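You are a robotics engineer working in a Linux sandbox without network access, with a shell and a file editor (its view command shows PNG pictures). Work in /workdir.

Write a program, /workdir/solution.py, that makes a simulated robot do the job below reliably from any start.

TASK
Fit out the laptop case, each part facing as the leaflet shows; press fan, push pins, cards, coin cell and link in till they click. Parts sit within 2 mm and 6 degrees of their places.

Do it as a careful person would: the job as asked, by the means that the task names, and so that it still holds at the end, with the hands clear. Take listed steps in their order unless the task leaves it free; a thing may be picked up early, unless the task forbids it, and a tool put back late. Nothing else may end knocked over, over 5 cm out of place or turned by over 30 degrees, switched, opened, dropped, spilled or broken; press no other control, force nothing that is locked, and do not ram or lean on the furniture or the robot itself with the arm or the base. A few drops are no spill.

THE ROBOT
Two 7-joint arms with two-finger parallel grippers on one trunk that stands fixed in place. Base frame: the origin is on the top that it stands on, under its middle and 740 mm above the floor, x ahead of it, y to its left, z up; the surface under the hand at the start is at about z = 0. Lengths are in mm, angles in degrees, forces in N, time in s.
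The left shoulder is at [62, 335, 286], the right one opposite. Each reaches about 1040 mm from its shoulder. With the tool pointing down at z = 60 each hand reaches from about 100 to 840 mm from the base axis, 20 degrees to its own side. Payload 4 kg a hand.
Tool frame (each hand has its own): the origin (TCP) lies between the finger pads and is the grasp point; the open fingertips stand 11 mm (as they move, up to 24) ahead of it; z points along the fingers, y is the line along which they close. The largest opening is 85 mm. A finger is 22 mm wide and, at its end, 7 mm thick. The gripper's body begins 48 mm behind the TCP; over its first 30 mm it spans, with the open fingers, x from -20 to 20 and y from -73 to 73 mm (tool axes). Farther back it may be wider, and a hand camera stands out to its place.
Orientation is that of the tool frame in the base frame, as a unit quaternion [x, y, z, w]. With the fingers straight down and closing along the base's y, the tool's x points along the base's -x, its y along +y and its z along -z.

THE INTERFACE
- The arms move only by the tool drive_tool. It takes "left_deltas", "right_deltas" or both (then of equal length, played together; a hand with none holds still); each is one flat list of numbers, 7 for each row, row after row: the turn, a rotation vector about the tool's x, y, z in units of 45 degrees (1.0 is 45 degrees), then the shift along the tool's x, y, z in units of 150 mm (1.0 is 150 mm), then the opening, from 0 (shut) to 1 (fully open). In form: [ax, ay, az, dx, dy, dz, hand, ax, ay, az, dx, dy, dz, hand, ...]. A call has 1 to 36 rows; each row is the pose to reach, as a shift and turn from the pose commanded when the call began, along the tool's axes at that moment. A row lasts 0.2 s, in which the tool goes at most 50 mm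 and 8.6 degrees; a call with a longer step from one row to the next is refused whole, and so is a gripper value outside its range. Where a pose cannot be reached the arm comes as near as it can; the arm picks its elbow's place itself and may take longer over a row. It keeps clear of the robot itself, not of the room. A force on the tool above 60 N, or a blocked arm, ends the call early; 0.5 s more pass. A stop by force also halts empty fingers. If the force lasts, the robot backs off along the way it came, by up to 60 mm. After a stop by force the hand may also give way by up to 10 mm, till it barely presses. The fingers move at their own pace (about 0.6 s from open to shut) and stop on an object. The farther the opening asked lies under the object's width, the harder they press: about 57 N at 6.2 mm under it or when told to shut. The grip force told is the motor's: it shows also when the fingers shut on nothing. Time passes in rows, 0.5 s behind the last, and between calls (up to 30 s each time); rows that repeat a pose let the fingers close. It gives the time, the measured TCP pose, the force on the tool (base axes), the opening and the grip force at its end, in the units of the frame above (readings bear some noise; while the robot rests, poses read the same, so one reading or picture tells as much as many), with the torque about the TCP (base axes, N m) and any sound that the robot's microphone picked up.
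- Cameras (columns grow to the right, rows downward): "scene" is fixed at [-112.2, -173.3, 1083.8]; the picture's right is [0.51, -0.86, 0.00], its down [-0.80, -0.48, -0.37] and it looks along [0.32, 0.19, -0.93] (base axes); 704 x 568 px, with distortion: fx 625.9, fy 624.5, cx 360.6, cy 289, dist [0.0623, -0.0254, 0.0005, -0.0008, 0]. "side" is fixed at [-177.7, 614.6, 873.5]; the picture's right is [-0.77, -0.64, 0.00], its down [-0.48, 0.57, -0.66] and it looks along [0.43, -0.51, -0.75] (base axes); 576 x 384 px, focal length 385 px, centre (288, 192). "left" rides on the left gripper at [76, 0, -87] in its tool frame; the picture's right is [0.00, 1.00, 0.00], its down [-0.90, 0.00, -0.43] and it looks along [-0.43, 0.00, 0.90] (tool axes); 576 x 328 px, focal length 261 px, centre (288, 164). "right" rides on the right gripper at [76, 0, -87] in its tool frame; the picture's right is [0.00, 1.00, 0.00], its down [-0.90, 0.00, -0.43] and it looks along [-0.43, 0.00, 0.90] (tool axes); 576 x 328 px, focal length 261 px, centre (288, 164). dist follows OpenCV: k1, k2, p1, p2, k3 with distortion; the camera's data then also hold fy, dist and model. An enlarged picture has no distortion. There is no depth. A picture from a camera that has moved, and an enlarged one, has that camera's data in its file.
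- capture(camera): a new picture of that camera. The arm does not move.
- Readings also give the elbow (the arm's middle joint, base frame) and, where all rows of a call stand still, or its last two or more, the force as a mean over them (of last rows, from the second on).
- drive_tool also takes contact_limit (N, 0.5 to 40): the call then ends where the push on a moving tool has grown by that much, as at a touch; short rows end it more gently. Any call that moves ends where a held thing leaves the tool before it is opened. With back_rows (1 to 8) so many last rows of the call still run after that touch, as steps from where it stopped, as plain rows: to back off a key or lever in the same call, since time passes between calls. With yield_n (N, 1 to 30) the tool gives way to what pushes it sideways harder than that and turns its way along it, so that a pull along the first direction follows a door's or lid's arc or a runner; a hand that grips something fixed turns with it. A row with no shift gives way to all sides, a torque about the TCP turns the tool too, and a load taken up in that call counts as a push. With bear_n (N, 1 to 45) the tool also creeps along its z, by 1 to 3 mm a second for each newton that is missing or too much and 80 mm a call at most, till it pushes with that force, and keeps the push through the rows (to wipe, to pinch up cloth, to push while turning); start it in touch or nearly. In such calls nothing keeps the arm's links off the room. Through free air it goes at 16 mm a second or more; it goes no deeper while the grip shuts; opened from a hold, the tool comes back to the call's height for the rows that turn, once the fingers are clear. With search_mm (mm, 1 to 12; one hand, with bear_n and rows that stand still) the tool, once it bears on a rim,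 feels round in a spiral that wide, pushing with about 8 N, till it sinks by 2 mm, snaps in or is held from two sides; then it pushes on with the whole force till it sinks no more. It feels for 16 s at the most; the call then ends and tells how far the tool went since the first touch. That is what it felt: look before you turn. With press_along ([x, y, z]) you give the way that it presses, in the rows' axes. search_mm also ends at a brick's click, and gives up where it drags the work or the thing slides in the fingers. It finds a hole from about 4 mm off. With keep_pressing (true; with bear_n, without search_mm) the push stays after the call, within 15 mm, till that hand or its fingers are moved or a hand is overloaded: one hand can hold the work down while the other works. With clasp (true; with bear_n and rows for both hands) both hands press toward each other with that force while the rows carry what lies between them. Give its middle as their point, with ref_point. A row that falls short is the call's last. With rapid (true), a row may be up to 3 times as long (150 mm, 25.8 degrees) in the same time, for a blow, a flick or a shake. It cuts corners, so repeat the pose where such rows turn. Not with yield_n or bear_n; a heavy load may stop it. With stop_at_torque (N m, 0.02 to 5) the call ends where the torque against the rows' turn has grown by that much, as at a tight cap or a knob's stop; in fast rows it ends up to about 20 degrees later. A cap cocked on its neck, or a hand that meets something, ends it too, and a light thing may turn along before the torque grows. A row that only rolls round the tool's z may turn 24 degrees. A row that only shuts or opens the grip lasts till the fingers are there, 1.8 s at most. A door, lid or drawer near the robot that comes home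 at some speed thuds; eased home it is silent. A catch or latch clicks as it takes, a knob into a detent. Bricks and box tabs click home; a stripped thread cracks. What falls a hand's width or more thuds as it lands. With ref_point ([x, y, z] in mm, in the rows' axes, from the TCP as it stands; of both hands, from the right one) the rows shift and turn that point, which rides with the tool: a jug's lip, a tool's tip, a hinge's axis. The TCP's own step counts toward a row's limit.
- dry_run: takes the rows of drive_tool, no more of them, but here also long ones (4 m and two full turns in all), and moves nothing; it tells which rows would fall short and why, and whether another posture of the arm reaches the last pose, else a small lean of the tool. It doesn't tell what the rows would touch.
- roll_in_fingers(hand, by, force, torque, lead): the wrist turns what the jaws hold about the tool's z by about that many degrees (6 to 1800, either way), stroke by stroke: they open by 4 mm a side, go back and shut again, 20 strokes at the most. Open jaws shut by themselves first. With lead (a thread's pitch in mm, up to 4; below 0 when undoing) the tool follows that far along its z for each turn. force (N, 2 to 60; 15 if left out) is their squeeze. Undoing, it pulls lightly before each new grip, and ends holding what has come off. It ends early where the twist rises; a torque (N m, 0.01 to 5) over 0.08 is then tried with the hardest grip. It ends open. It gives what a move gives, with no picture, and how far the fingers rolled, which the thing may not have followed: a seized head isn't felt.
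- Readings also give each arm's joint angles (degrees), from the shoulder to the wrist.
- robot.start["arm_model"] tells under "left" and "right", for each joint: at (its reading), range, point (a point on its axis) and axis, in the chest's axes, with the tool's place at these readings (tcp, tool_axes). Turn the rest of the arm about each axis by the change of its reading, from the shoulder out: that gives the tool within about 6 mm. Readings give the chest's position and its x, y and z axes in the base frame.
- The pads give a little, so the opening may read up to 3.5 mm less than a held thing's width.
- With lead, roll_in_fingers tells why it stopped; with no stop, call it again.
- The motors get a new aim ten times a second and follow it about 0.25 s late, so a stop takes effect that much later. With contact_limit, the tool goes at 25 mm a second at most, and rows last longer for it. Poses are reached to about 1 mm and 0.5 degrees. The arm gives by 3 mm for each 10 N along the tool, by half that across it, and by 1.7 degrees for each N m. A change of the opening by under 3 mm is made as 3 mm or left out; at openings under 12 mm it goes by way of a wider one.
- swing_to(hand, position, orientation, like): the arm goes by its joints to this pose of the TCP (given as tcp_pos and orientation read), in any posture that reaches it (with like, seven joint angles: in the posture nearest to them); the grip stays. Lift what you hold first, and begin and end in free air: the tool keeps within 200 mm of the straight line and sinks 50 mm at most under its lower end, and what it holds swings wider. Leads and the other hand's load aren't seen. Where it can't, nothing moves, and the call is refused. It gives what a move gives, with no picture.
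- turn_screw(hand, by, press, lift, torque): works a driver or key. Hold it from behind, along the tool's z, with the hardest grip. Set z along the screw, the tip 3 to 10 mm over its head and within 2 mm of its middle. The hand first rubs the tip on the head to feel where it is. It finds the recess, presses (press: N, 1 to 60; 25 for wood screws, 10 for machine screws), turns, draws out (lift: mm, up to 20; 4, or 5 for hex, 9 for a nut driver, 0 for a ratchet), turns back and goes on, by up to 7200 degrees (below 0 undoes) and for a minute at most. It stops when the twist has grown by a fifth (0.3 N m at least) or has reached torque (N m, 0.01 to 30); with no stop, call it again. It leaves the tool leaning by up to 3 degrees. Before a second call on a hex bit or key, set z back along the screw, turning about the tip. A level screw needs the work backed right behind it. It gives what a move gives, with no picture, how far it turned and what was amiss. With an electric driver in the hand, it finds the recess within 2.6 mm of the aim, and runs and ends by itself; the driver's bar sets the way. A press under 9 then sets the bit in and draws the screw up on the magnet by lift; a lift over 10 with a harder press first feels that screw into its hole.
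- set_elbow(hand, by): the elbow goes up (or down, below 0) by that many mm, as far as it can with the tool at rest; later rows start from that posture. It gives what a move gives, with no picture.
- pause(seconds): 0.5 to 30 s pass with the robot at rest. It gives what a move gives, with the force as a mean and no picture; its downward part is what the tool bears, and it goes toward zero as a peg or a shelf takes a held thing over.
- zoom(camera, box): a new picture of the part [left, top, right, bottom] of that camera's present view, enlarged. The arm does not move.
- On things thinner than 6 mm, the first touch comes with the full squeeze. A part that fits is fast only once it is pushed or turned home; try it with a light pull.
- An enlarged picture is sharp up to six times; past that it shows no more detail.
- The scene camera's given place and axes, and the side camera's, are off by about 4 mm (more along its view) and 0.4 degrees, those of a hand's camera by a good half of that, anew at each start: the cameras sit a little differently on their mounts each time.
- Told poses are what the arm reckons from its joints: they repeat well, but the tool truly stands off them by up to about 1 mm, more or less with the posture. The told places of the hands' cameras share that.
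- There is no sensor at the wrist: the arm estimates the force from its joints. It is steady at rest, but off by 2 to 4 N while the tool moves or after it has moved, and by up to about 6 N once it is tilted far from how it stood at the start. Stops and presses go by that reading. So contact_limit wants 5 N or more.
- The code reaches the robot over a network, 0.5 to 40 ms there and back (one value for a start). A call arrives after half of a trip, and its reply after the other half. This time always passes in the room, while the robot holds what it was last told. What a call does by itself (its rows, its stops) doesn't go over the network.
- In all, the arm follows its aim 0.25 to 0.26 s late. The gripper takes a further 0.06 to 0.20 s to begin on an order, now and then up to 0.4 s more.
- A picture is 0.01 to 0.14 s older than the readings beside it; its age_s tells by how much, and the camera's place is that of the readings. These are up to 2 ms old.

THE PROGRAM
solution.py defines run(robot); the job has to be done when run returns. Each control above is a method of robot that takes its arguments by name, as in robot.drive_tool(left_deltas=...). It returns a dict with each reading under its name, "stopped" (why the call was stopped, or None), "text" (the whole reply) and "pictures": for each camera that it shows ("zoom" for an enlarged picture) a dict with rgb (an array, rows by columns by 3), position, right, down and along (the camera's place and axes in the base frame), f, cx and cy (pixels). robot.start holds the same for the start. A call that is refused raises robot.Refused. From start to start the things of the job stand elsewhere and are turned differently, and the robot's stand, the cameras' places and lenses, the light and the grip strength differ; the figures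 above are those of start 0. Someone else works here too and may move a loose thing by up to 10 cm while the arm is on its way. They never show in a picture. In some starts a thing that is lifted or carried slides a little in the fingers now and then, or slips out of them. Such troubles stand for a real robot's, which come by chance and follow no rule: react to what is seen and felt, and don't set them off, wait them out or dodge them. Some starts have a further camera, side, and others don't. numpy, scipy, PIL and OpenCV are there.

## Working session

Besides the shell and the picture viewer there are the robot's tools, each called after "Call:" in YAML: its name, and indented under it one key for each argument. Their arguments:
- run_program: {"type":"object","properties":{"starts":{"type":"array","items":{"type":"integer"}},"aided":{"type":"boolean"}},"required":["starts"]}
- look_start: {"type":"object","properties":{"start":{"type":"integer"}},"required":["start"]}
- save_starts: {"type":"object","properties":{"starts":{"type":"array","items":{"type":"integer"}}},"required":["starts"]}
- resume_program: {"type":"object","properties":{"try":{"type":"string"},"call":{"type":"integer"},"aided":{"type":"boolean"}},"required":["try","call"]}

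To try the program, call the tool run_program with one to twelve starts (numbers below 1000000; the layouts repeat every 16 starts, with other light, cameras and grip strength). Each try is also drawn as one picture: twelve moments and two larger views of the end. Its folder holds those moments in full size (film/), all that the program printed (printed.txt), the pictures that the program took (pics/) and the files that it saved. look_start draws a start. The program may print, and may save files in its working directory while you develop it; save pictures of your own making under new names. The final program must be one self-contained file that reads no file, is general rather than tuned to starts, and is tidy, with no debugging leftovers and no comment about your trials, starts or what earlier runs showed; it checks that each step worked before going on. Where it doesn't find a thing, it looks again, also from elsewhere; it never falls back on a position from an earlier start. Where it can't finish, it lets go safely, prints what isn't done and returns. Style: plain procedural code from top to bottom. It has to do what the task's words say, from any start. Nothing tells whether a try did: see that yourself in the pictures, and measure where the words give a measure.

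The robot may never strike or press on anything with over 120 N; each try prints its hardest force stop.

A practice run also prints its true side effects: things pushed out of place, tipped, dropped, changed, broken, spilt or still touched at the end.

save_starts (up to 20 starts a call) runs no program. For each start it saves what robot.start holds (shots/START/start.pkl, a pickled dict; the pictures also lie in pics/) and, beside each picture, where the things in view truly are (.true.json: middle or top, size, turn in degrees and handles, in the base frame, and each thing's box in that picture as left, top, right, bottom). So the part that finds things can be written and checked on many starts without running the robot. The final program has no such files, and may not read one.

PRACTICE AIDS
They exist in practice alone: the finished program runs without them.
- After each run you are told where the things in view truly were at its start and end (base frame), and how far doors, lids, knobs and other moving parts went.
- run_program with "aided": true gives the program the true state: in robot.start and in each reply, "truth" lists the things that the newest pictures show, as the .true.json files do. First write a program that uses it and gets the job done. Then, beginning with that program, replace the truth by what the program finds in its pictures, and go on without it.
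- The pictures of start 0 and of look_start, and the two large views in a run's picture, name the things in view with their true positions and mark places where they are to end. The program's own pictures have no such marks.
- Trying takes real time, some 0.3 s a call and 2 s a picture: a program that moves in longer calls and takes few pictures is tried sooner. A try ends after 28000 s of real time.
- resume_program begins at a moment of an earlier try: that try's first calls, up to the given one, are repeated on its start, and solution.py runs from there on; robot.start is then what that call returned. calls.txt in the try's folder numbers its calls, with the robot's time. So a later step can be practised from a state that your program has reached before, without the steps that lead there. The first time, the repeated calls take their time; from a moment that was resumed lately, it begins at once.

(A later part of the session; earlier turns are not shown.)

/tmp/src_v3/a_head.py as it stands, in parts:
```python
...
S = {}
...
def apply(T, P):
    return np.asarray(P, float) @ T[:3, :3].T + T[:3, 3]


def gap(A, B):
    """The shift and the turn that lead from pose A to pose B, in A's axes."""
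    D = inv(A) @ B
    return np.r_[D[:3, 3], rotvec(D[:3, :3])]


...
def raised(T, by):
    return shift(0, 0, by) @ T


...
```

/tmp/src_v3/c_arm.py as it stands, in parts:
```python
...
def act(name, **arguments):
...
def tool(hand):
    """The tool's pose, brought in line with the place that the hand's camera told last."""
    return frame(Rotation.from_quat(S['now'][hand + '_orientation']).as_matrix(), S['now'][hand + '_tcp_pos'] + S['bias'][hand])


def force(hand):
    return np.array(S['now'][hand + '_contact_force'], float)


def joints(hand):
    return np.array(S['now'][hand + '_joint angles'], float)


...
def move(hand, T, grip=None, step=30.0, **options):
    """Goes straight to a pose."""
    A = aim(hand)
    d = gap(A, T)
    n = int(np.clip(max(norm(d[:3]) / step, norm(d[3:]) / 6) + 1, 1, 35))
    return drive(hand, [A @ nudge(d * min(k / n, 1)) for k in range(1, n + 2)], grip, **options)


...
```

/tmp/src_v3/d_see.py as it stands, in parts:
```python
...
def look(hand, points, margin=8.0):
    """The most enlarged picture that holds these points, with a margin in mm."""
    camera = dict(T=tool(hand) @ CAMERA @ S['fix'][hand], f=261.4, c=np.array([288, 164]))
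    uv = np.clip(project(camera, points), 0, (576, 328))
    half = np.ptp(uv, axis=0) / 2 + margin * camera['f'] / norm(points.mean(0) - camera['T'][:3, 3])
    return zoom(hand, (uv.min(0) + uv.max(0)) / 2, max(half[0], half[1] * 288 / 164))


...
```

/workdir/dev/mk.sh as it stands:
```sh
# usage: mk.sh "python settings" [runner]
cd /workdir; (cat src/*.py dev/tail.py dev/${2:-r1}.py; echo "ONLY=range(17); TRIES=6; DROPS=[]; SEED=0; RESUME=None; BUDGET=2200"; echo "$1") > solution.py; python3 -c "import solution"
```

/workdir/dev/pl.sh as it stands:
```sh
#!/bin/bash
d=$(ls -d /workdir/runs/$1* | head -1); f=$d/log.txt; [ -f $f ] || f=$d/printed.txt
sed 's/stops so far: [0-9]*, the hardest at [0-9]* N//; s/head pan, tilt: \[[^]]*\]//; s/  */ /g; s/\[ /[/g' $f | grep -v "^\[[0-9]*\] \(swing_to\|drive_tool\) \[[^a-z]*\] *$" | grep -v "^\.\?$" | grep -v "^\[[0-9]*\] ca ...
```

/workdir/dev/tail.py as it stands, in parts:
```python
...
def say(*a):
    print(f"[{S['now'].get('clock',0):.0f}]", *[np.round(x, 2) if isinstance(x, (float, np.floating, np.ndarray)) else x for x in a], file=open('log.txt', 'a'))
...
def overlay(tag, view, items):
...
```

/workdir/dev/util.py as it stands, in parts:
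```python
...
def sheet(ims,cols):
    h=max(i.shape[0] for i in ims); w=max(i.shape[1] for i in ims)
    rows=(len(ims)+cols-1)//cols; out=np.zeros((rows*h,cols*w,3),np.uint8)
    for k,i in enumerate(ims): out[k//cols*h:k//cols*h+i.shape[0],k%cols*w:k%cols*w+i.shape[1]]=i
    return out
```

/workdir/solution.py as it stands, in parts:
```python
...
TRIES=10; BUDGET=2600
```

View /tmp/a.png

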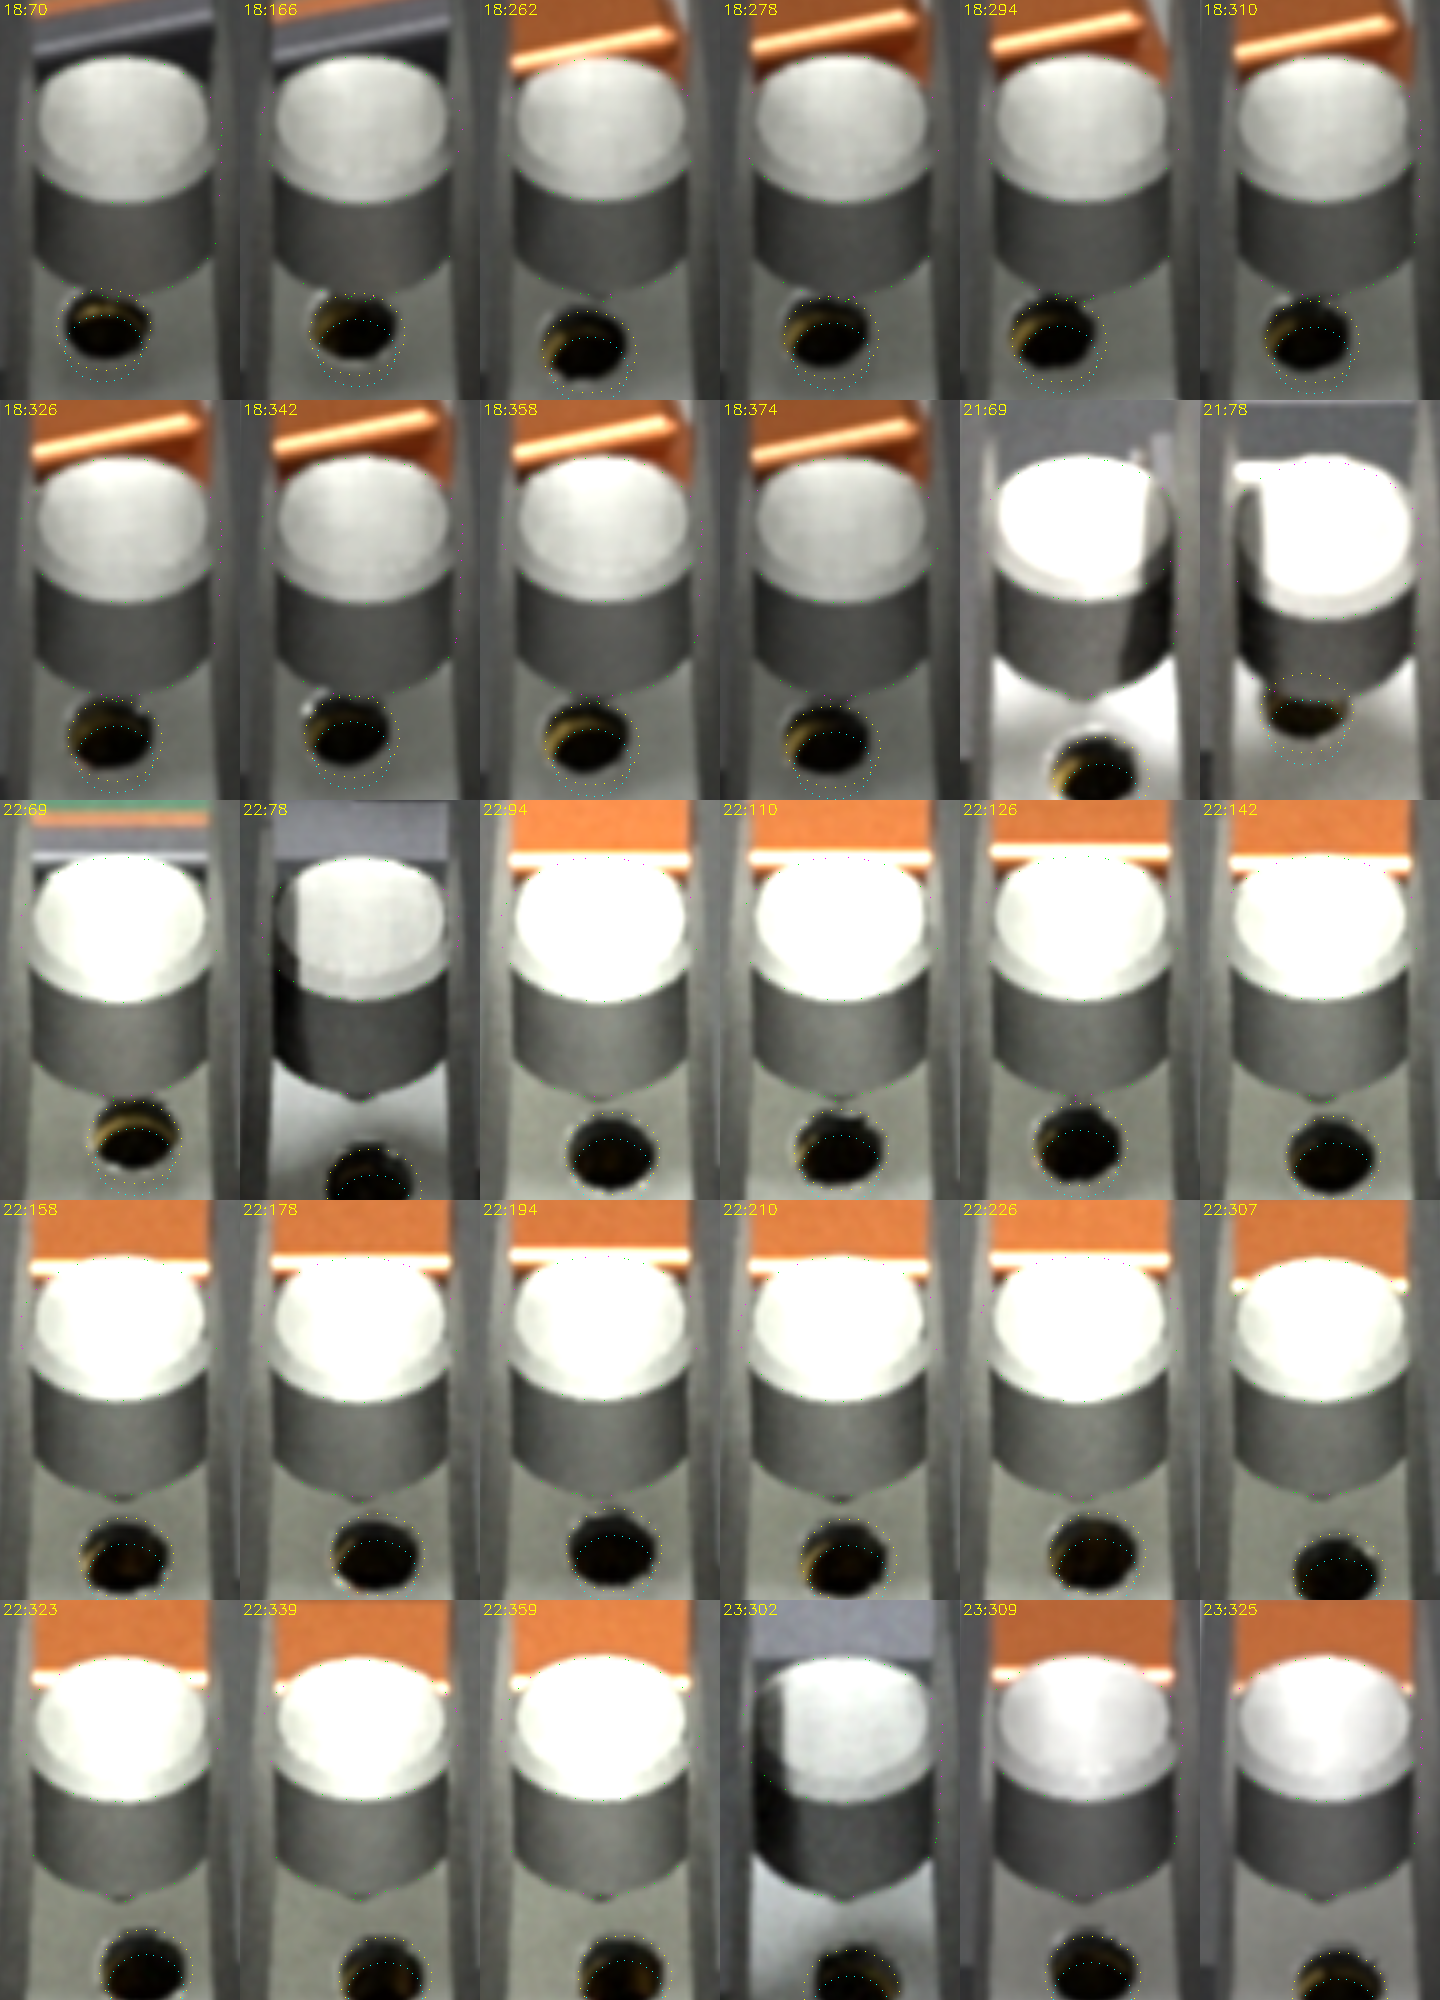

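```bash
cd /workdir; cat > dev/r2.py <<'P'
def outside(tag, P, half=110):
    for cam in ('scene', 'side'):
        pic = S['robot'].start['pictures'].get(cam) or S.get('pics0', {}).get(cam)
        if pic is None: continue
        d = P - np.array(pic['position']); z = d @ pic['along']
        u, v = pic['cx'] + pic['f'] * (d @ pic['right']) / z, pic['cy'] + pic['f'] * (d @ pic['down']) / z
        h = half * pic['f'] / z
        try:
            r = act('zoom', camera=cam, box=[float(u - h), float(v - h * .7), float(u + h), float(v + h * .7)])
            cv2.imwrite(f'x_{tag}_{cam}.png', r['pictures']['zoom']['rgb'][..., ::-1])
        except Failed as e: say(e)
def ease_in(hand, T):
    S['pics0'] = {}
    for cam in ('scene', 'side'):
        try: S['pics0'][cam] = act('capture', camera=cam)['pictures'][cam]
        except Failed: pass
    for height in (9, 8, 7, 6, 5, 4, 3, 2, 1, 0):
        move(hand, raised(T, height)); say('h', height, (tool(hand) - T)[:3, 3], gap(T, tool(hand))[3:], force(hand), np.array(S['now'][hand + '_wrist_torque']), joints(hand))
        if force(hand)[2] > 22: break
    outside('near', T[:3, 3], 90); outside('far', apply(T, (0, 0, -170)), 260)
    v = look(hand, apply(tool(hand), [(-10, 0, 22)]), 25); overlay('contact', v, [])
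    move(hand, raised(T, 12))
    raise RuntimeError('stop')
P
bash dev/mk.sh "ONLY=[8]; TRIES=1; BUDGET=5000; RESUME='021_start18/state_8'" r2
```

```text
(no output)
```

Call:
resume_program:
  try: "021_start18"
  call: 342
  aided: true

```text
start 18: the program ran to its end; ended at 1219 s after 254 calls; force stops 0; side effects: none; picture: runs/022_start18/film.png
truly, at the start (base frame, mm): blue touchpad board middle [462.0, -292.0, 15.0], turned -90.0 degrees; long battery pack middle [484.0, 363.0, 16.0], turned -89.0 degrees; laptop speaker middle [286.0, 452.0, 18.0], turned -89.0 degrees; lid hinge middle [316.0, 302.0, 18.0], turned -89.0 degrees; laptop speaker middle [287.0, 396.0, 18.0], turned -89.0 degrees; lid hinge middle [262.0, 302.0, 18.0], turned -89.0 degrees; copper heat sink middle [390.0, 467.0, 12.0], turned -85.0 degrees; green port board middle [439.0, -426.0, 17.0], turned -90.0 degrees; cooling fan middle [397.0, 286.0, 18.0], turned -89.0 degrees; push pin middle [553.0, -472.0, 6.0], turned 79.0 degrees; push pin middle [39.0, -162.0, 6.0], turned -133.0 degrees; green memory module middle [393.0, -284.0, 15.0], turned -90.0 degrees; green memory module middle [329.0, -284.0, 15.0], turned 90.0 degrees; red storage card middle [267.0, -290.0, 15.0], turned -90.0 degrees; coin cell middle [343.0, -440.0, 15.0], turned -90.0 degrees; radio card middle [343.0, -378.0, 15.0], turned -90.0 degrees
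truly, at the end (base frame, mm): blue touchpad board middle [219.0, 0.0, 13.0], turned -90.0 degrees; long battery pack middle [484.0, 363.0, 16.0], turned -89.0 degrees; laptop speaker middle [219.0, -135.0, 16.0], turned -90.0 degrees; lid hinge middle [377.0, 121.0, 16.0], turned -90.0 degrees; laptop speaker middle [220.0, 134.0, 16.0], turned -90.0 degrees; lid hinge middle [376.0, -123.0, 16.0], turned -90.0 degrees; copper heat sink middle [345.0, 95.0, 17.0], turned -90.0 degrees; green port board middle [314.0, -126.0, 17.0], turned -90.0 degrees; cooling fan middle [303.0, 123.0, 16.0], turned -90.0 degrees; push pin middle [553.0, -472.0, 6.0], turned 79.0 degrees; push pin middle [39.0, -162.0, 6.0], turned -133.0 degrees; green memory module middle [393.0, -284.0, 15.0], turned -90.0 degrees; green memory module middle [329.0, -284.0, 15.0], turned 90.0 degrees; red storage card middle [267.0, -290.0, 15.0], turned -90.0 degrees; coin cell middle [343.0, -440.0, 15.0], turned -90.0 degrees; radio card middle [343.0, -378.0, 15.0], turned -90.0 degrees
trying again: there is no clear way
trying again: there is no clear way
trying again: there is no clear way
trying again: there is no clear way
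trying again: there is no clear way
trying again: there is no clear way
trying again: there is no clear way
trying again: there is no clear way
trying again: there is no clear way
trying again: there is no clear way
trying again: there is no clear way
trying again: there is no clear way
not done: part 3, the hinge
not done: part 4, the hinge
not done: part 5, the port
not done: part 6, the touchpad
not done: part 7, the fan
not done: part 8, the sink
not done: part 9, the pin
not done: part 10, the pin
not done: part 11, the memory
not done: part 12, the memory
not done: part 13, the coin
not done: part 14, the storage
not done: part 15, the link
not done: part 16, the radio
not done: part 17, the battery
```

```bash
cd /workdir; ls runs | tail -3; ls runs/022_start18 | head -20; wc -l solution.py runs/022_start18/solution.py; tail -3 solution.py; tail -5 runs/022_start18/solution.py; cat dev/r2.py | head -5; diff <(cat src/*.py) runs/022_start18/solution.py | head -20; head -5 runs/022_start18/calls.txt; wc -l runs/022_start18/calls.txt
```

```text
021_start22
021_start23
022_start18
calls.txt
film
film.png
log.txt
o001_loc_speaker.png
o002_loc_speaker.png
o003_case.png
o004_chk.png
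o005_chk.png
o006_loc_speaker.png
o007_loc_speaker.png
o008_loc_speaker.png
o009_loc_speaker.png
o010_hand_speaker.png
o011_case.png
o012_case.png
o013_chk.png
o014_chk.png
o015_loc_hinge.png
o016_loc_hinge.png
  1926 solution.py
  1926 runs/022_start18/solution.py
  3852 total
    raise RuntimeError('stop')
ONLY=range(17); TRIES=6; DROPS=[]; SEED=0; RESUME=None; BUDGET=2200
ONLY=[8]; TRIES=1; BUDGET=5000; RESUME='021_start18/state_8'
    v = look(hand, apply(tool(hand), [(-10, 0, 22)]), 25); overlay('contact', v, [])
    move(hand, raised(T, 12))
    raise RuntimeError('stop')
ONLY=range(17); TRIES=6; DROPS=[]; SEED=0; RESUME=None; BUDGET=2200
ONLY=[8]; TRIES=1; BUDGET=5000; RESUME='021_start18/state_8'
def outside(tag, P, half=110):
    for cam in ('scene', 'side'):
        pic = S['robot'].start['pictures'].get(cam) or S.get('pics0', {}).get(cam)
        if pic is None: continue
        d = P - np.array(pic['position']); z = d @ pic['along']
1785a1786,1926
> 
> 
> import pickle, traceback, time
> np.set_printoptions(precision=2, suppress=True, linewidth=200)
> LOG = []
> def say(*a):
>     print(f"[{S['now'].get('clock',0):.0f}]", *[np.round(x, 2) if isinstance(x, (float, np.floating, np.ndarray)) else x for x in a], file=open('log.txt', 'a'))
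> def pose6(T): return np.r_[T[:3, 3], rotvec(T[:3, :3])]
> def wrap(name, after):
>     f = globals()[name]
>     def g(*a, **k):
>         try: r = f(*a, **k)
>         except Failed as e:
>             name in ('pick','choose') or say(name, 'FAILED', e); raise
>         after(r, *a, **k); return r
>     globals()[name] = g
> NP = [0]
> def overlay(tag, view, items):
>     im = np.clip(view['rgb'], 0, 255).astype(np.uint8).copy()
1 1.4 s drive_tool
2 3.3 s drive_tool
3 7.5 s swing_to
4 11.7 s swing_to
5 16.0 s swing_to
590 runs/022_start18/calls.txt
```

```bash
cd /workdir; ls -la --time-style=full-iso runs/022_start18 | awk '{print $5,$7,$9}' | head -60; cut -c1-200 runs/022_start18/log.txt | head -30; echo ...; tail -20 runs/022_start18/log.txt | cut -c1-200; cat runs/022_start18/printed.txt | head; sed -n '338,350p;585,590p' runs/022_start18/calls.txt
```

```text
  
4096 07:09:38.289439461 .
4096 06:51:21.041399357 ..
12185 00:00:00.000000000 calls.txt
4096 07:09:38.221439458 film
1289167 00:00:00.000000000 film.png
6428 07:08:53.525437824 log.txt
180781 07:00:58.209420452 o001_loc_speaker.png
187011 07:00:58.225420453 o002_loc_speaker.png
191254 07:01:03.421420643 o003_case.png
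180091 07:01:03.529420646 o004_chk.png
187226 07:01:03.545420647 o005_chk.png
223651 07:01:24.461421412 o006_loc_speaker.png
215527 07:01:24.481421412 o007_loc_speaker.png
211118 07:01:35.053421799 o008_loc_speaker.png
207956 07:01:35.065421799 o009_loc_speaker.png
215750 07:02:09.617423062 o010_hand_speaker.png
217902 07:02:10.001423076 o011_case.png
212587 07:02:22.097423518 o012_case.png
212672 07:02:22.205423522 o013_chk.png
208016 07:02:22.221423523 o014_chk.png
126266 07:02:47.461424445 o015_loc_hinge.png
130540 07:02:47.477424446 o016_loc_hinge.png
165138 07:02:57.589424815 o017_chg.png
161002 07:03:35.721426209 o018_loc_hinge.png
173908 07:03:35.737426210 o019_loc_hinge.png
174074 07:04:06.869427347 o020_chg.png
140438 07:04:47.541428834 o021_loc_hinge.png
152751 07:04:47.549428834 o022_loc_hinge.png
133114 07:05:27.009430276 o023_loc_hinge.png
123940 07:05:27.025430277 o024_loc_hinge.png
134925 07:06:08.353431788 o025_loc_hinge.png
142293 07:06:08.369431788 o026_loc_hinge.png
163196 07:06:26.745432460 o027_chg.png
161574 07:07:13.225434159 o028_loc_hinge.png
154953 07:07:13.237434159 o029_loc_hinge.png
4096 07:06:48.788919800 pics
859 07:09:07.957438352 printed.txt
95131 06:51:21.047290657 solution.py
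[615] fix left [-1.52 -0.28 -3.78 -0.03 -0.07  0.03]
[636] fix right [-1.17 -0.32  1.17 -0.02 -0.09  0.05]
[676] refused right [21.8 -0.2 -9.3 87.3 -8.6 95.9 81.2] -> [ 71.   5.   0.  86. -12.  93. 109.] [ 287. -137.  417.] [107.  -1. 399.] other [-86.3 -16.    2.5  92.1   0.5 103.9  -1. ]
[699] refused right [-40.9   0.3  13.3  84.7   0.7  95.9  53.7] -> [-151.  -23.    0.  108.   -6.  106.  150.] [ 240. -585.  425.] [  -4. -404.  399.] other [-86.3 -16.    2.5  92.1   0.5 103.9  -1. ]
[722] seek battery 0.78(482,368,12)
[722] seek sink
[722] seek touchpad
[722] seek port
[722] seek storage 0.95(264,-287,5)
[722] seek speaker
[722] seek memory 0.93(387,-282,2) 0.83(330,-283,14)
[722] seek fan
[722] seek link 0.80(280,-407,13)
[722] seek hinge 0.58(19,143,-0) 0.53(39,134,12)
[722] seek radio 0.92(340,-377,13)
[722] seek coin 0.62(635,-608,15)
[722] seek pin 1.00(551,-471,5) 0.74(39,-158,18) 0.53(17,-357,8) 0.51(-103,554,19) 0.48(12,348,21)
[841] seek speaker 0.94(218,133,13) 0.91(218,-135,13) 0.39(219,-154,14) 0.28(505,345,-0) 0.28(501,447,15)
[851] locate 2 speaker 0.91 [217.4 133.6  11.1] yaw -90 lean 0.2 moved 1 TRUE(220,134,16 yaw -90 tilt 0 z[11, 20])
[851] PLAN seated
[856] case [ 0.21  1.16  0.2   0.02 -0.   -0.13] [0.85 0.73]
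[856] CHECK 5 [ 0.27 -0.33  0.51] [0.99 0.94] TRUE(220,134,16 yaw -90 tilt 0 z[11, 20])
[873] refused left [-45.5   3.3  -7.3  89.6  -1.7  88.2  39.5] -> [ 60.  40.   0.  86.  -8.  57. 124.] [325. 527. 381.] [ 285. -132.  116.] other [-86.5 -15.9   2.2  92.2   0.6 103.8  -1.1]
[884] locate 7 speaker 0.92 [ 218.3 -133.7   11.7] yaw -90 lean 0.6 moved 1 TRUE(220,-135,16 yaw -90 tilt 0 z[11, 20])
[898] locate 9 speaker 0.85 [ 218.2 -133.9   11.5] yaw -90 lean 0.7 moved 0 TRUE(220,-135,16 yaw -90 tilt 0 z[11, 20])
[898] PLAN left tilt 0 cost 0.0 (0, 0, True) rise 0.0 spread 8.0 
[902] lower short 2.38 lat [-0.16 -1.31] F [0.5, 2.7, 5.3] False
[905] picked 21.8 17.7
[908] inhand 10 speaker [-0.03 -0.34 -0.07  0.34  0.05 -0.06] [0.87]
[908] case [-1.15  1.28  0.32 -0.    0.02  0.08] [0.82]
...
[1184] act FAILED swing_to was refused: it found no way there; nothing moved
[1184] refused left [101.9  52.8  -8.1  67.8   7.3  59.9  69. ] -> [101.  49.   0.  66. -20.  85.  -3.] [-106. -251.   74.] [-141. -143.  153.] other [-85.5 -15.8   2.9  92.1   0.8 103.8  -1.5]
[1218] act FAILED swing_to was refused: it found no way there; nothing moved
[1218] act FAILED swing_to was refused: it found no way there; nothing moved
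[1218] refused left [102.   53.9  -2.4  51.3  -3.8  82.1  48.4] -> [104.  48.   0.  82. -22.  70.  -0.] [-106. -251.  146.] [-158.  -89.   90.] other [-85.5 -15.8   2.9  92.1   0.8 103.8  -1.5]
[1218] act FAILED swing_to was refused: it found no way there; nothing moved
[1218] act FAILED swing_to was refused: it found no way there; nothing moved
[1218] refused left [102.   53.9  -2.4  51.3  -3.8  82.1  48.4] -> [104.  46.   0.  70. -16.  80.  15.] [-106. -251.  146.] [-141. -143.  153.] other [-85.5 -15.8   2.9  92.1   0.8 103.8  -1.5]
[1218] act FAILED swing_to was refused: it found no way there; nothing moved
[1218] act FAILED swing_to was refused: it found no way there; nothing moved
[1218] refused left [102.   53.9  -2.4  51.3  -3.8  82.1  48.4] -> [101.  53.   0.  55. -15.  88.  15.] [-106. -251.  146.] [-123. -197.  153.] other [-85.5 -15.8   2.9  92.1   0.8 103.8  -1.5]
[1218] two_views FAILED there is no clear way
[1218] two_views FAILED there is no clear way
[1218] two_views FAILED there is no clear way
[1218] two_views FAILED there is no clear way
[1218] two_views FAILED there is no clear way
[1218] two_views FAILED there is no clear way
[1218] two_views FAILED there is no clear way
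[1218] two_views FAILED there is no clear way
[1218] two_views FAILED there is no clear way
trying again: there is no clear way
trying again: there is no clear way
trying again: there is no clear way
trying again: there is no clear way
trying again: there is no clear way
trying again: there is no clear way
trying again: there is no clear way
trying again: there is no clear way
trying again: there is no clear way
trying again: there is no clear way
338 583.6 s swing_to
339 585.3 s drive_tool
340 585.3 s zoom
341 586.7 s drive_tool
342 586.7 s zoom
343 589.6 s drive_tool
344 590.6 s drive_tool
345 593.5 s swing_to
346 596.2 s swing_to
347 599.2 s swing_to
348 603.6 s swing_to
349 605.3 s drive_tool
350 605.3 s zoom
585 1181.2 s swing_to
586 1182.9 s drive_tool
587 1182.9 s zoom
588 1184.3 s drive_tool
589 1184.3 s zoom
590 1217.6 s swing_to
```

```bash
cd /workdir; cat > dev/mk.sh <<'P'
# usage: mk.sh "python settings" [extra]
cd /workdir; (cat src/*.py dev/tail.py dev/r1.py ${2:+dev/$2.py}; echo "ONLY=range(17); TRIES=6; DROPS=[]; SEED=0; RESUME=None; BUDGET=2200"; echo "$1") > solution.py; python3 -c "import solution"
P
bash dev/mk.sh "ONLY=[8]; TRIES=1; BUDGET=800; RESUME='021_start18/state_8'" r2; grep -c "def restore\|def outside" solution.py; tail -2 solution.py
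```

```text
2
ONLY=range(17); TRIES=6; DROPS=[]; SEED=0; RESUME=None; BUDGET=2200
ONLY=[8]; TRIES=1; BUDGET=800; RESUME='021_start18/state_8'
```

Call:
resume_program:
  try: "021_start18"
  call: 342
  aided: true

```text
start 18: the program ran to its end; ended at 647 s after 44 calls; force stops 0; side effects: lb case is still touched; lb pin is still touched; picture: runs/023_start18/film.png
truly, at the start (base frame, mm): blue touchpad board middle [462.0, -292.0, 15.0], turned -90.0 degrees; long battery pack middle [484.0, 363.0, 16.0], turned -89.0 degrees; laptop speaker middle [286.0, 452.0, 18.0], turned -89.0 degrees; lid hinge middle [316.0, 302.0, 18.0], turned -89.0 degrees; laptop speaker middle [287.0, 396.0, 18.0], turned -89.0 degrees; lid hinge middle [262.0, 302.0, 18.0], turned -89.0 degrees; copper heat sink middle [390.0, 467.0, 12.0], turned -85.0 degrees; green port board middle [439.0, -426.0, 17.0], turned -90.0 degrees; cooling fan middle [397.0, 286.0, 18.0], turned -89.0 degrees; push pin middle [553.0, -472.0, 6.0], turned 79.0 degrees; push pin middle [39.0, -162.0, 6.0], turned -133.0 degrees; green memory module middle [393.0, -284.0, 15.0], turned -90.0 degrees; green memory module middle [329.0, -284.0, 15.0], turned 90.0 degrees; red storage card middle [267.0, -290.0, 15.0], turned -90.0 degrees; coin cell middle [343.0, -440.0, 15.0], turned -90.0 degrees; radio card middle [343.0, -378.0, 15.0], turned -90.0 degrees
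truly, at the end (base frame, mm): blue touchpad board middle [219.0, 0.0, 13.0], turned -90.0 degrees; long battery pack middle [484.0, 363.0, 16.0], turned -89.0 degrees; laptop speaker middle [220.0, -135.0, 16.0], turned -90.0 degrees; lid hinge middle [377.0, 121.0, 16.0], turned -90.0 degrees; laptop speaker middle [220.0, 134.0, 16.0], turned -90.0 degrees; lid hinge middle [376.0, -123.0, 16.0], turned -90.0 degrees; copper heat sink middle [345.0, 95.0, 17.0], turned -90.0 degrees; green port board middle [314.0, -126.0, 17.0], turned -90.0 degrees; cooling fan middle [303.0, 123.0, 16.0], turned -90.0 degrees; push pin middle [368.0, 57.0, 32.0], turned 165.0 degrees; green memory module middle [393.0, -284.0, 15.0], turned -90.0 degrees; green memory module middle [329.0, -284.0, 15.0], turned 90.0 degrees; red storage card middle [267.0, -290.0, 15.0], turned -90.0 degrees; coin cell middle [343.0, -440.0, 15.0], turned -90.0 degrees; radio card middle [343.0, -378.0, 15.0], turned -90.0 degrees; orange link connector middle [283.0, -408.0, 16.0], turned -90.0 degrees
action(); return True
         ~~~~~~^^
  File "solution.py", line 1732, in attempt
    fit_part(k)
    ~~~~~~~~^^^
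  File "solution.py", line 1705, in fit_part
    set_in(k, plan['seat'])
    ~~~~~~^^^^^^^^^^^^^^^^^
  File "solution.py", line 1913, in set_in
    return _set_in(k, seat)
  File "solution.py", line 1573, in set_in
    short = (ease_in if is_pin else lower)(hand, raised(goal, rise + 0.2))
  File "solution.py", line 1957, in ease_in
    raise RuntimeError('stop')
RuntimeError: stop
```

```bash
cd /workdir; bash dev/pl.sh 023 200 | head -30; ls runs/023_start18; python3 - <<'P'
import sys,cv2,glob; sys.path.insert(0,'dev')
from util import sheet
fs=sorted(glob.glob('runs/023_start18/x_*.png'))+glob.glob('runs/023_start18/o*contact.png')
cv2.imwrite('/tmp/a.png',sheet([cv2.imread(f) for f in fs],2))
P
```

```text
[587] ====== 8 pin
[598] refused left [44.6 1.7 13.5 103.3 9.1 72.2 -58.1] -> [-90. -16. 0. 92. 0. 104. 0.] [369. 195. 319.] [60. 520. 456.] other [-86.4 -16. 2.3 92.2 0.5 103.7 -1.2]
[616] locate 2 pin 0.91 [551.7 -469.4 6.4] yaw -102 lean 0.7 moved 1 TRUE(553,-472,6 yaw 79 tilt 90 z[0, 11])
[616] PLAN right tilt 8 cost 1.76 square rise 0.0 spread 8.0 
[621] lower short 0.57 lat [-0.05 0.04] F [-0.5, -0.8, -0.3] False
[624] picked 10.9 26.2
[635] inhand 3 pin [-0.32 0.07 0.08 -0. -0.91 -0.13] [0.8]
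[637] capture [349.18 61.81 44.52] [3.2, 1.4, 1.4] taken
[637] capture [349.18 61.81 44.52] [3.2, 1.4, 1.4] taken
[638] h 9 [0.3 -0.31 8.56] [0.11 -0.01 0.01] [3. 1.3 0.5] [-0.58 0.09 -0.06] [90.2 69.1 0.9 97.1 71.8 77.2 -166. ]
[638] h 8 [0.2 -0.21 7.66] [0.18 -0. -0.08] [3.5 1. 1. ] [-0.58 0.16 0.03] [90.1 69.2 0.9 97.1 71.8 77.2 -166. ]
[640] h 7 [0.4 -0.21 6.86] [0.1 -0.26 -0.02] [3. 1.3 2.5] [-0.49 0.31 0.04] [90. 69.1 0.8 97.1 71.8 77. -165.9]
[640] h 6 [0.4 -0.11 6.46] [0.18 -0.32 -0.12] [3. 1.1 3.5] [-0.5 0.43 0.06] [90. 69.1 0.8 97.1 71.9 76.9 -165.9]
[641] h 5 [0.6 0.09 5.66] [0.16 -0.57 -0.15] [2.8 1. 5.3] [-0.52 0.56 0.02] [89.9 69. 0.7 97.2 71.9 76.7 -165.9]
[642] h 4 [0.6 0.09 5.26] [0.16 -0.73 -0.17] [2.8 0.6 6.2] [-0.47 0.67 0.09] [89.8 69. 0.6 97.3 71.9 76.6 -165.9]
[643] h 3 [0.6 0.09 5.16] [0.15 -0.82 -0.18] [2.6 0.3 6.6] [-0.48 0.72 0.1 ] [89.8 68.9 0.6 97.3 72. 76.5 -165.9]
[644] h 2 [0.3 0.29 4.26] [0.23 -1.15 -0.16] [2.5 -0.3 8.9] [-0.4 1.03 0.16] [89.7 68.8 0.5 97.4 72. 76.3 -165.9]
[645] h 1 [0.4 0.29 3.96] [0.23 -1.31 -0.18] [2.6 -0.7 9.3] [-0.39 1.09 0.23] [89.7 68.8 0.5 97.4 72.1 76.2 -165.9]
[646] h 0 [0.7 0.19 3.26] [0.15 -1.41 -0.09] [2. -0.1 12.2] [-0.22 1.39 0.13] [89.6 68.7 0.4 97.4 72. 76. -165.9]
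[647] Traceback (most recent call last):
 File "solution.py", line 1932, in run
 try: _run(robot)
 ~~~~^^^^^^^
 File "solution.py", line 1776, in run
 undone = fit_out()
 File "solution.py", line 1766, in fit_out
 if not do_step(k):
 ~~~~~~~^^^
 File "solution.py", line 1917, in do_step
 say('======', k, STEPS[k][0]); dump(k); r = _do_step(k, seated)
calls.txt
film
film.png
log.pkl
log.txt
o001_loc_pin.png
o002_loc_pin.png
o003_hand_pin.png
o004_case.png
o005_contact.png
pics
printed.txt
solution.py
state_8.pkl
x_far_scene.png
x_far_side.png
x_near_scene.png
x_near_side.png
```

View /tmp/a.png

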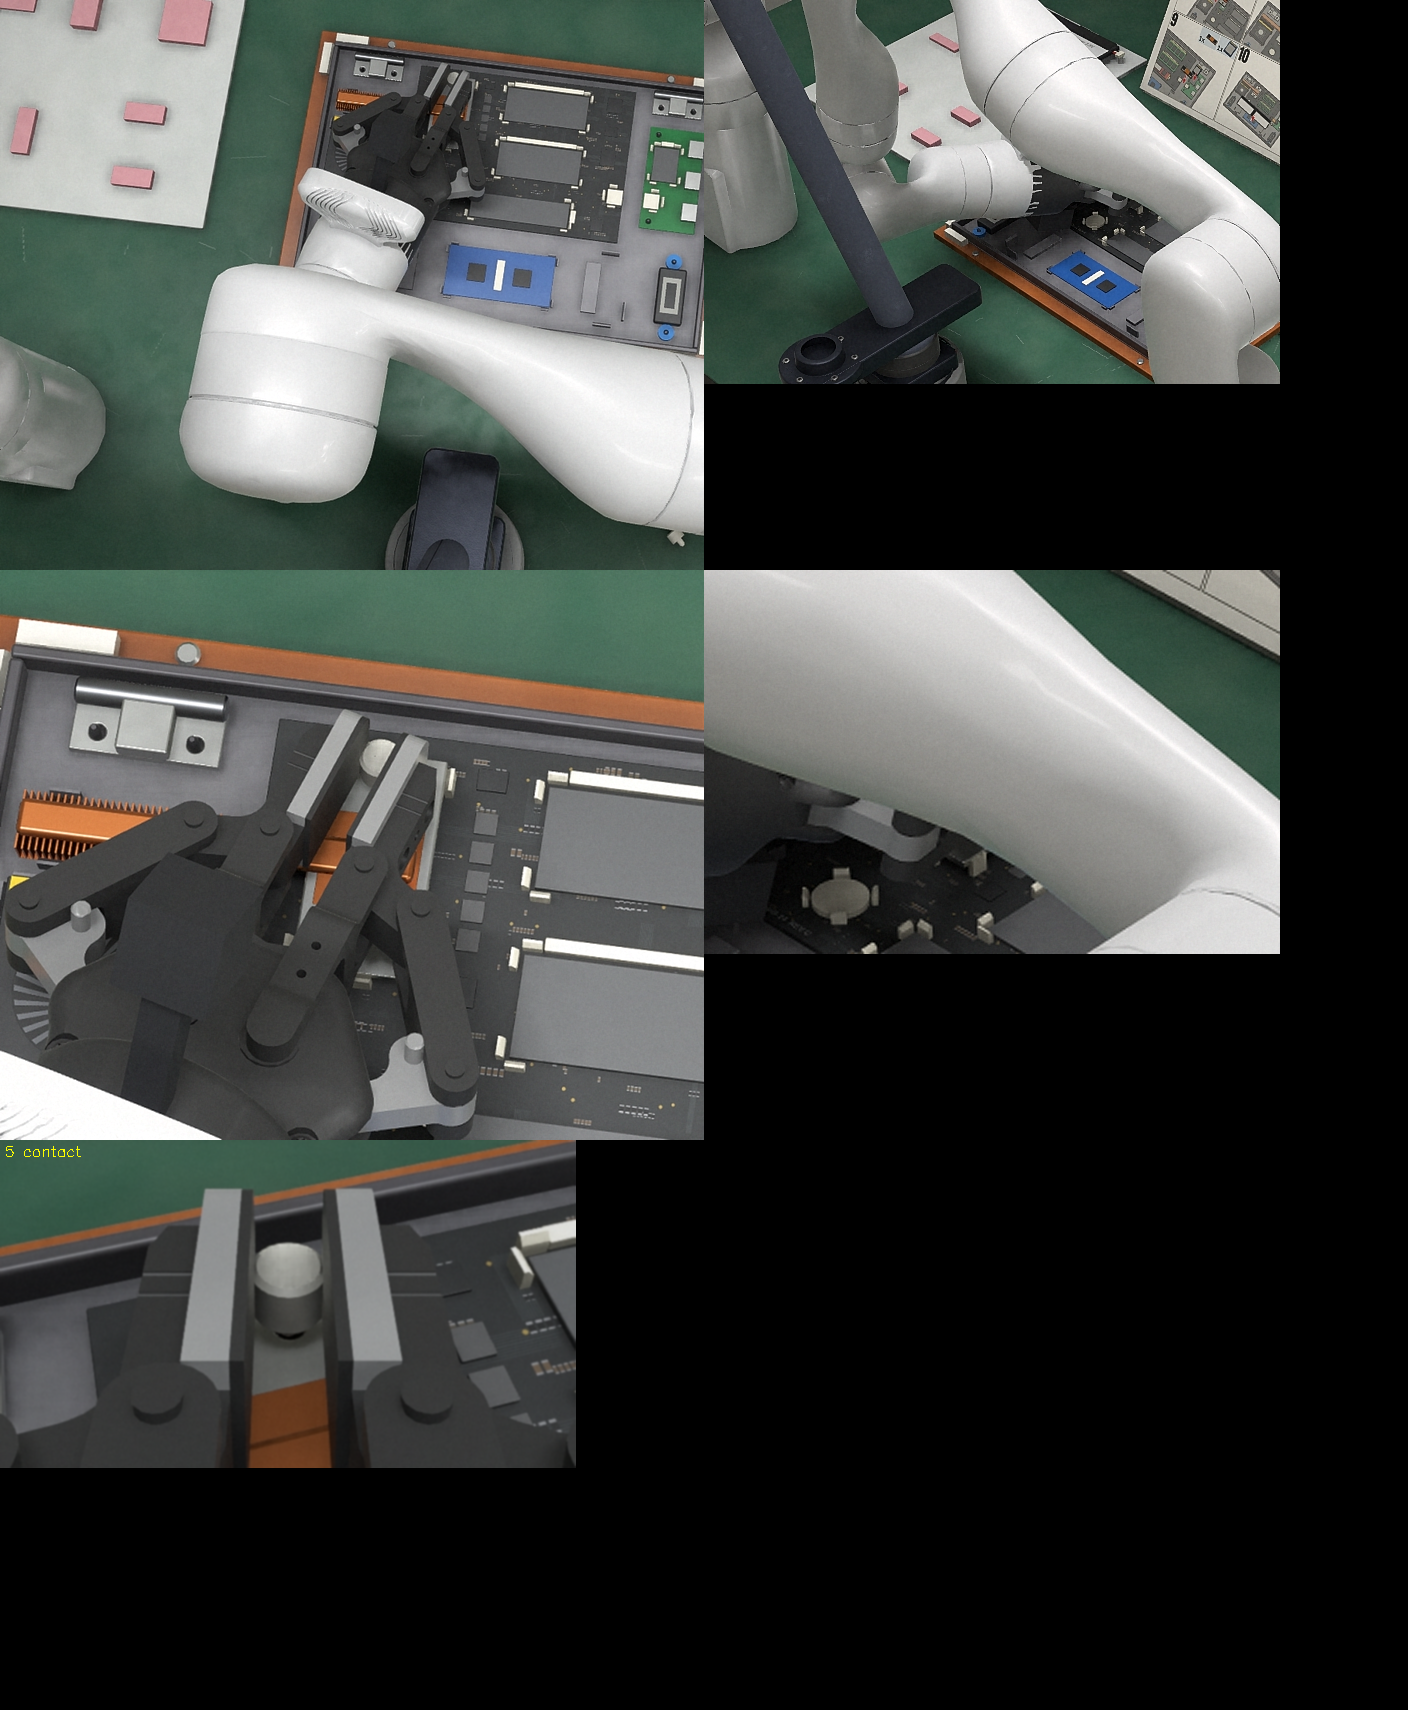

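```bash
cd /workdir; for r in 22 23; do echo == $r; grep -n -i "force\b\|stopped\|blocked" runs/021_start$r/log.txt | cut -c1-330 | head -8; done; grep -B8 -A4 "2392\]" runs/021_start23/log.txt | cut -c1-220 | head -40; cat runs/021_start22/printed.txt | head -3;  grep -i "stop" runs/021_start22/calls.txt | head
```

```text
== 22
613:[2487] drive_tool  [303.21 158.78  46.25] [-2.1, -4.8, 2.3] stopped in row 2 (right hand): the force on the tool passed its limit at 63 N (the readings are from after the stop); the commanded pose is now the measured one
== 23
260:[2392] drive_tool  [368.18 157.77  50.  ] [0.5, -0.6, -1.1] stopped in row 1 (left hand): the force on the tool passed its limit at 60 N (the readings are from after the stop); the commanded pose is now the measured one
[2338] picked 10.9 27.0
[2356] inhand 302 pin [ 0.34  0.09 -0.24  0.01 -0.86 -0.11] [0.78]
[2356] case [ 2.13 -0.42 -0.59  0.   -0.01  0.01] [0.85]
[2363] EASE short 1.24 [0.24 0.58] [-0.5 -1.5  5.9]
[2379] case [ 1.09 -0.88  0.15  0.01 -0.   -0.08] [0.88 0.8 ]
[2379] CHECK 306 [0.01 1.4  1.2 ] [1.   0.87] TRUE(368,157,22 yaw -92 tilt 0 z[15, 29])
[2385] lower short 0.56 lat [-0.09 -0.04] F [2.1, -2.2, -2.4] False
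[2389] drive_tool  [368.28 157.77  48.2 ] [-0.8, 0.4, 7.1] heard: snap
[2392] drive_tool  [368.18 157.77  50.  ] [0.5, -0.6, -1.1] stopped in row 1 (left hand): the force on the tool passed its limit at 60 N (the readings are from after the stop); the commanded pose is now the measured one
[2394] press left True [-1  0  7]@[-0.1  0.5  0.4]SNAP
[2394] ====== 9 pin
[2394] STATE 9 call 1109
[2416] locate 308 pin 0.86 [ 327.8 -416.3    5.4] yaw 38 lean 0.1 moved 2 TRUE(329,-414,6 yaw -141 tilt 90 z[0, 11])
n g
    try: r = f(*a, **k)
             ~^^^^^^^^^
```

```bash
cd /workdir; grep "seek" runs/021_start23/log.txt | head -24 | cut -c1-200; bash dev/pl.sh 021_start23 200 | sed -n '/====== 6/,/====== 7/p' | head -40
```

```text
[120] seek battery 0.81(391,420,11)
[120] seek sink 0.78(91,613,5)
[120] seek port 0.82(408,-305,12)
[120] seek touchpad 0.96(434,-169,2)
[120] seek storage 0.90(241,-162,13)
[120] seek speaker 0.98(196,506,3) 0.98(197,449,2)
[120] seek memory 0.93(303,-156,4) 0.89(367,-162,13)
[120] seek fan 0.90(303,338,11)
[120] seek link 0.81(252,-281,13)
[120] seek hinge 0.82(164,356,13) 0.80(218,355,13)
[120] seek radio 0.73(314,-254,14)
[120] seek coin 0.94(312,-316,-1)
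[120] seek pin 1.00(118,-161,5) 0.93(326,-416,5) 0.60(-55,-1,5) 0.50(199,-249,8) 0.45(177,-114,5)
[567] ====== 6 fan
[585] locate 54 fan 0.97 [303.4 336.3 13.3] yaw -90 lean 0.4 moved 2 TRUE(303,338,18 yaw -90 tilt 0 z[13, 22])
[599] locate 56 fan 0.91 [303. 338.4 13.3] yaw -90 lean 0.3 moved 2 TRUE(303,338,18 yaw -90 tilt 0 z[13, 22])
[612] locate 58 fan 0.95 [303.4 336.2 13.1] yaw -90 lean 0.6 moved 2 TRUE(303,338,18 yaw -90 tilt 0 z[13, 22])
[626] locate 60 fan 0.92 [303.1 338.3 13.3] yaw -90 lean 0.2 moved 2 TRUE(303,338,18 yaw -90 tilt 0 z[13, 22])
[641] locate 62 fan 0.97 [303.4 336.3 13. ] yaw -90 lean 0.5 moved 2 TRUE(303,338,18 yaw -90 tilt 0 z[13, 22])
[654] locate 64 fan 0.93 [302.9 338. 13.9] yaw -90 lean 0.1 moved 2 TRUE(303,338,18 yaw -90 tilt 0 z[13, 22])
[669] locate 66 fan 0.95 [303.6 336.2 12.8] yaw -90 lean 0.7 moved 2 TRUE(303,338,18 yaw -90 tilt 0 z[13, 22])
[682] locate 68 fan 0.88 [303.2 338.1 13.5] yaw -90 lean 0.4 moved 2 TRUE(303,338,18 yaw -90 tilt 0 z[13, 22])
[697] locate 70 fan 0.97 [303.4 336.1 13.3] yaw -90 lean 0.5 moved 2 TRUE(303,338,18 yaw -90 tilt 0 z[13, 22])
[711] locate 72 fan 0.9 [303. 338.1 13.7] yaw -90 lean 0.3 moved 2 TRUE(303,338,18 yaw -90 tilt 0 z[13, 22])
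[725] locate 74 fan 0.97 [303.5 336.3 13.1] yaw -90 lean 0.6 moved 2 TRUE(303,338,18 yaw -90 tilt 0 z[13, 22])
[739] locate 76 fan 0.86 [303. 338.1 13.6] yaw -90 lean 0.4 moved 2 TRUE(303,338,18 yaw -90 tilt 0 z[13, 22])
[739] failed: no fan was found within reach
[753] locate 78 fan 0.98 [303.4 336.1 13.4] yaw -90 lean 0.6 moved 2 TRUE(303,338,18 yaw -90 tilt 0 z[13, 22])
[766] locate 80 fan 0.78 [303. 338.4 13.2] yaw -90 lean 0.7 moved 2 TRUE(303,338,18 yaw -90 tilt 0 z[13, 22])
[781] locate 82 fan 0.97 [303.4 336.2 13.1] yaw -90 lean 0.6 moved 2 TRUE(303,338,18 yaw -90 tilt 0 z[13, 22])
[795] locate 84 fan 0.73 [303.1 338.5 13.3] yaw -90 lean 0.9 moved 2 TRUE(303,338,18 yaw -90 tilt 0 z[13, 22])
[809] locate 86 fan 0.97 [303.4 336.2 13.2] yaw -90 lean 0.5 moved 2 TRUE(303,338,18 yaw -90 tilt 0 z[13, 22])
[823] locate 88 fan 0.91 [303.1 338.1 13.7] yaw -90 lean 0.2 moved 2 TRUE(303,338,18 yaw -90 tilt 0 z[13, 22])
[837] locate 90 fan 0.96 [303.6 336. 12.8] yaw -90 lean 0.6 moved 2 TRUE(303,338,18 yaw -90 tilt 0 z[13, 22])
[851] locate 92 fan 0.92 [303.1 338.5 13. ] yaw -90 lean 0.1 moved 3 TRUE(303,338,18 yaw -90 tilt 0 z[13, 22])
[865] locate 94 fan 0.97 [303.5 336.1 13. ] yaw -90 lean 0.6 moved 2 TRUE(303,338,18 yaw -90 tilt 0 z[13, 22])
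[879] locate 96 fan 0.87 [303. 338.2 13.2] yaw -90 lean 0.3 moved 2 TRUE(303,338,18 yaw -90 tilt 0 z[13, 22])
[893] locate 98 fan 0.97 [303.4 336.4 13.6] yaw -90 lean 0.5 moved 2 TRUE(303,338,18 yaw -90 tilt 0 z[13, 22])
[907] locate 100 fan 0.84 [303.1 338.7 12.8] yaw -90 lean 0.5 moved 2 TRUE(303,338,18 yaw -90 tilt 0 z[13, 22])
[907] failed: no fan was found within reach
[921] locate 102 fan 0.98 [303.5 336.2 13.3] yaw -90 lean 0.6 moved 3 TRUE(303,338,18 yaw -90 tilt 0 z[13, 22])
[934] locate 104 fan 0.9 [302.9 338.4 13.4] yaw -90 lean 0.3 moved 2 TRUE(303,338,18 yaw -90 tilt 0 z[13, 22])
[949] locate 106 fan 0.98 [303.3 336.3 13.4] yaw -90 lean 0.3 moved 2 TRUE(303,338,18 yaw -90 tilt 0 z[13, 22])
[962] locate 108 fan 0.93 [303. 338.4 13.1] yaw -90 lean 0.2 moved 2 TRUE(303,338,18 yaw -90 tilt 0 z[13, 22])
[976] locate 110 fan 0.98 [303.6 336.1 13.3] yaw -90 lean 0.4 moved 2 TRUE(303,338,18 yaw -90 tilt 0 z[13, 22])
[990] locate 112 fan 0.9 [303. 338.3 13.2] yaw -90 lean 0.2 moved 2 TRUE(303,338,18 yaw -90 tilt 0 z[13, 22])
[1004] locate 114 fan 0.91 [303.5 336.1 12.6] yaw -90 lean 0.8 moved 2 TRUE(303,338,18 yaw -90 tilt 0 z[13, 22])
[1018] locate 116 fan 0.83 [303.1 338.1 13.4] yaw -90 lean 0.6 moved 2 TRUE(303,338,18 yaw -90 tilt 0 z[13, 22])
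[1032] locate 118 fan 0.97 [303.5 336.2 13. ] yaw -90 lean 0.5 moved 2 TRUE(303,338,18 yaw -90 tilt 0 z[13, 22])
[1046] locate 120 fan 0.76 [302.9 338. 13.7] yaw -90 lean 0.4 moved 2 TRUE(303,338,18 yaw -90 tilt 0 z[13, 22])
[1061] locate 122 fan 0.97 [303.5 336.2 13.2] yaw -90 lean 0.5 moved 2 TRUE(303,338,18 yaw -90 tilt 0 z[13, 22])
[1075] locate 124 fan 0.92 [303. 338. 13.8] yaw -90 lean 0.7 moved 2 TRUE(303,338,18 yaw -90 tilt 0 z[13, 22])
[1075] failed: no fan was found within reach
```

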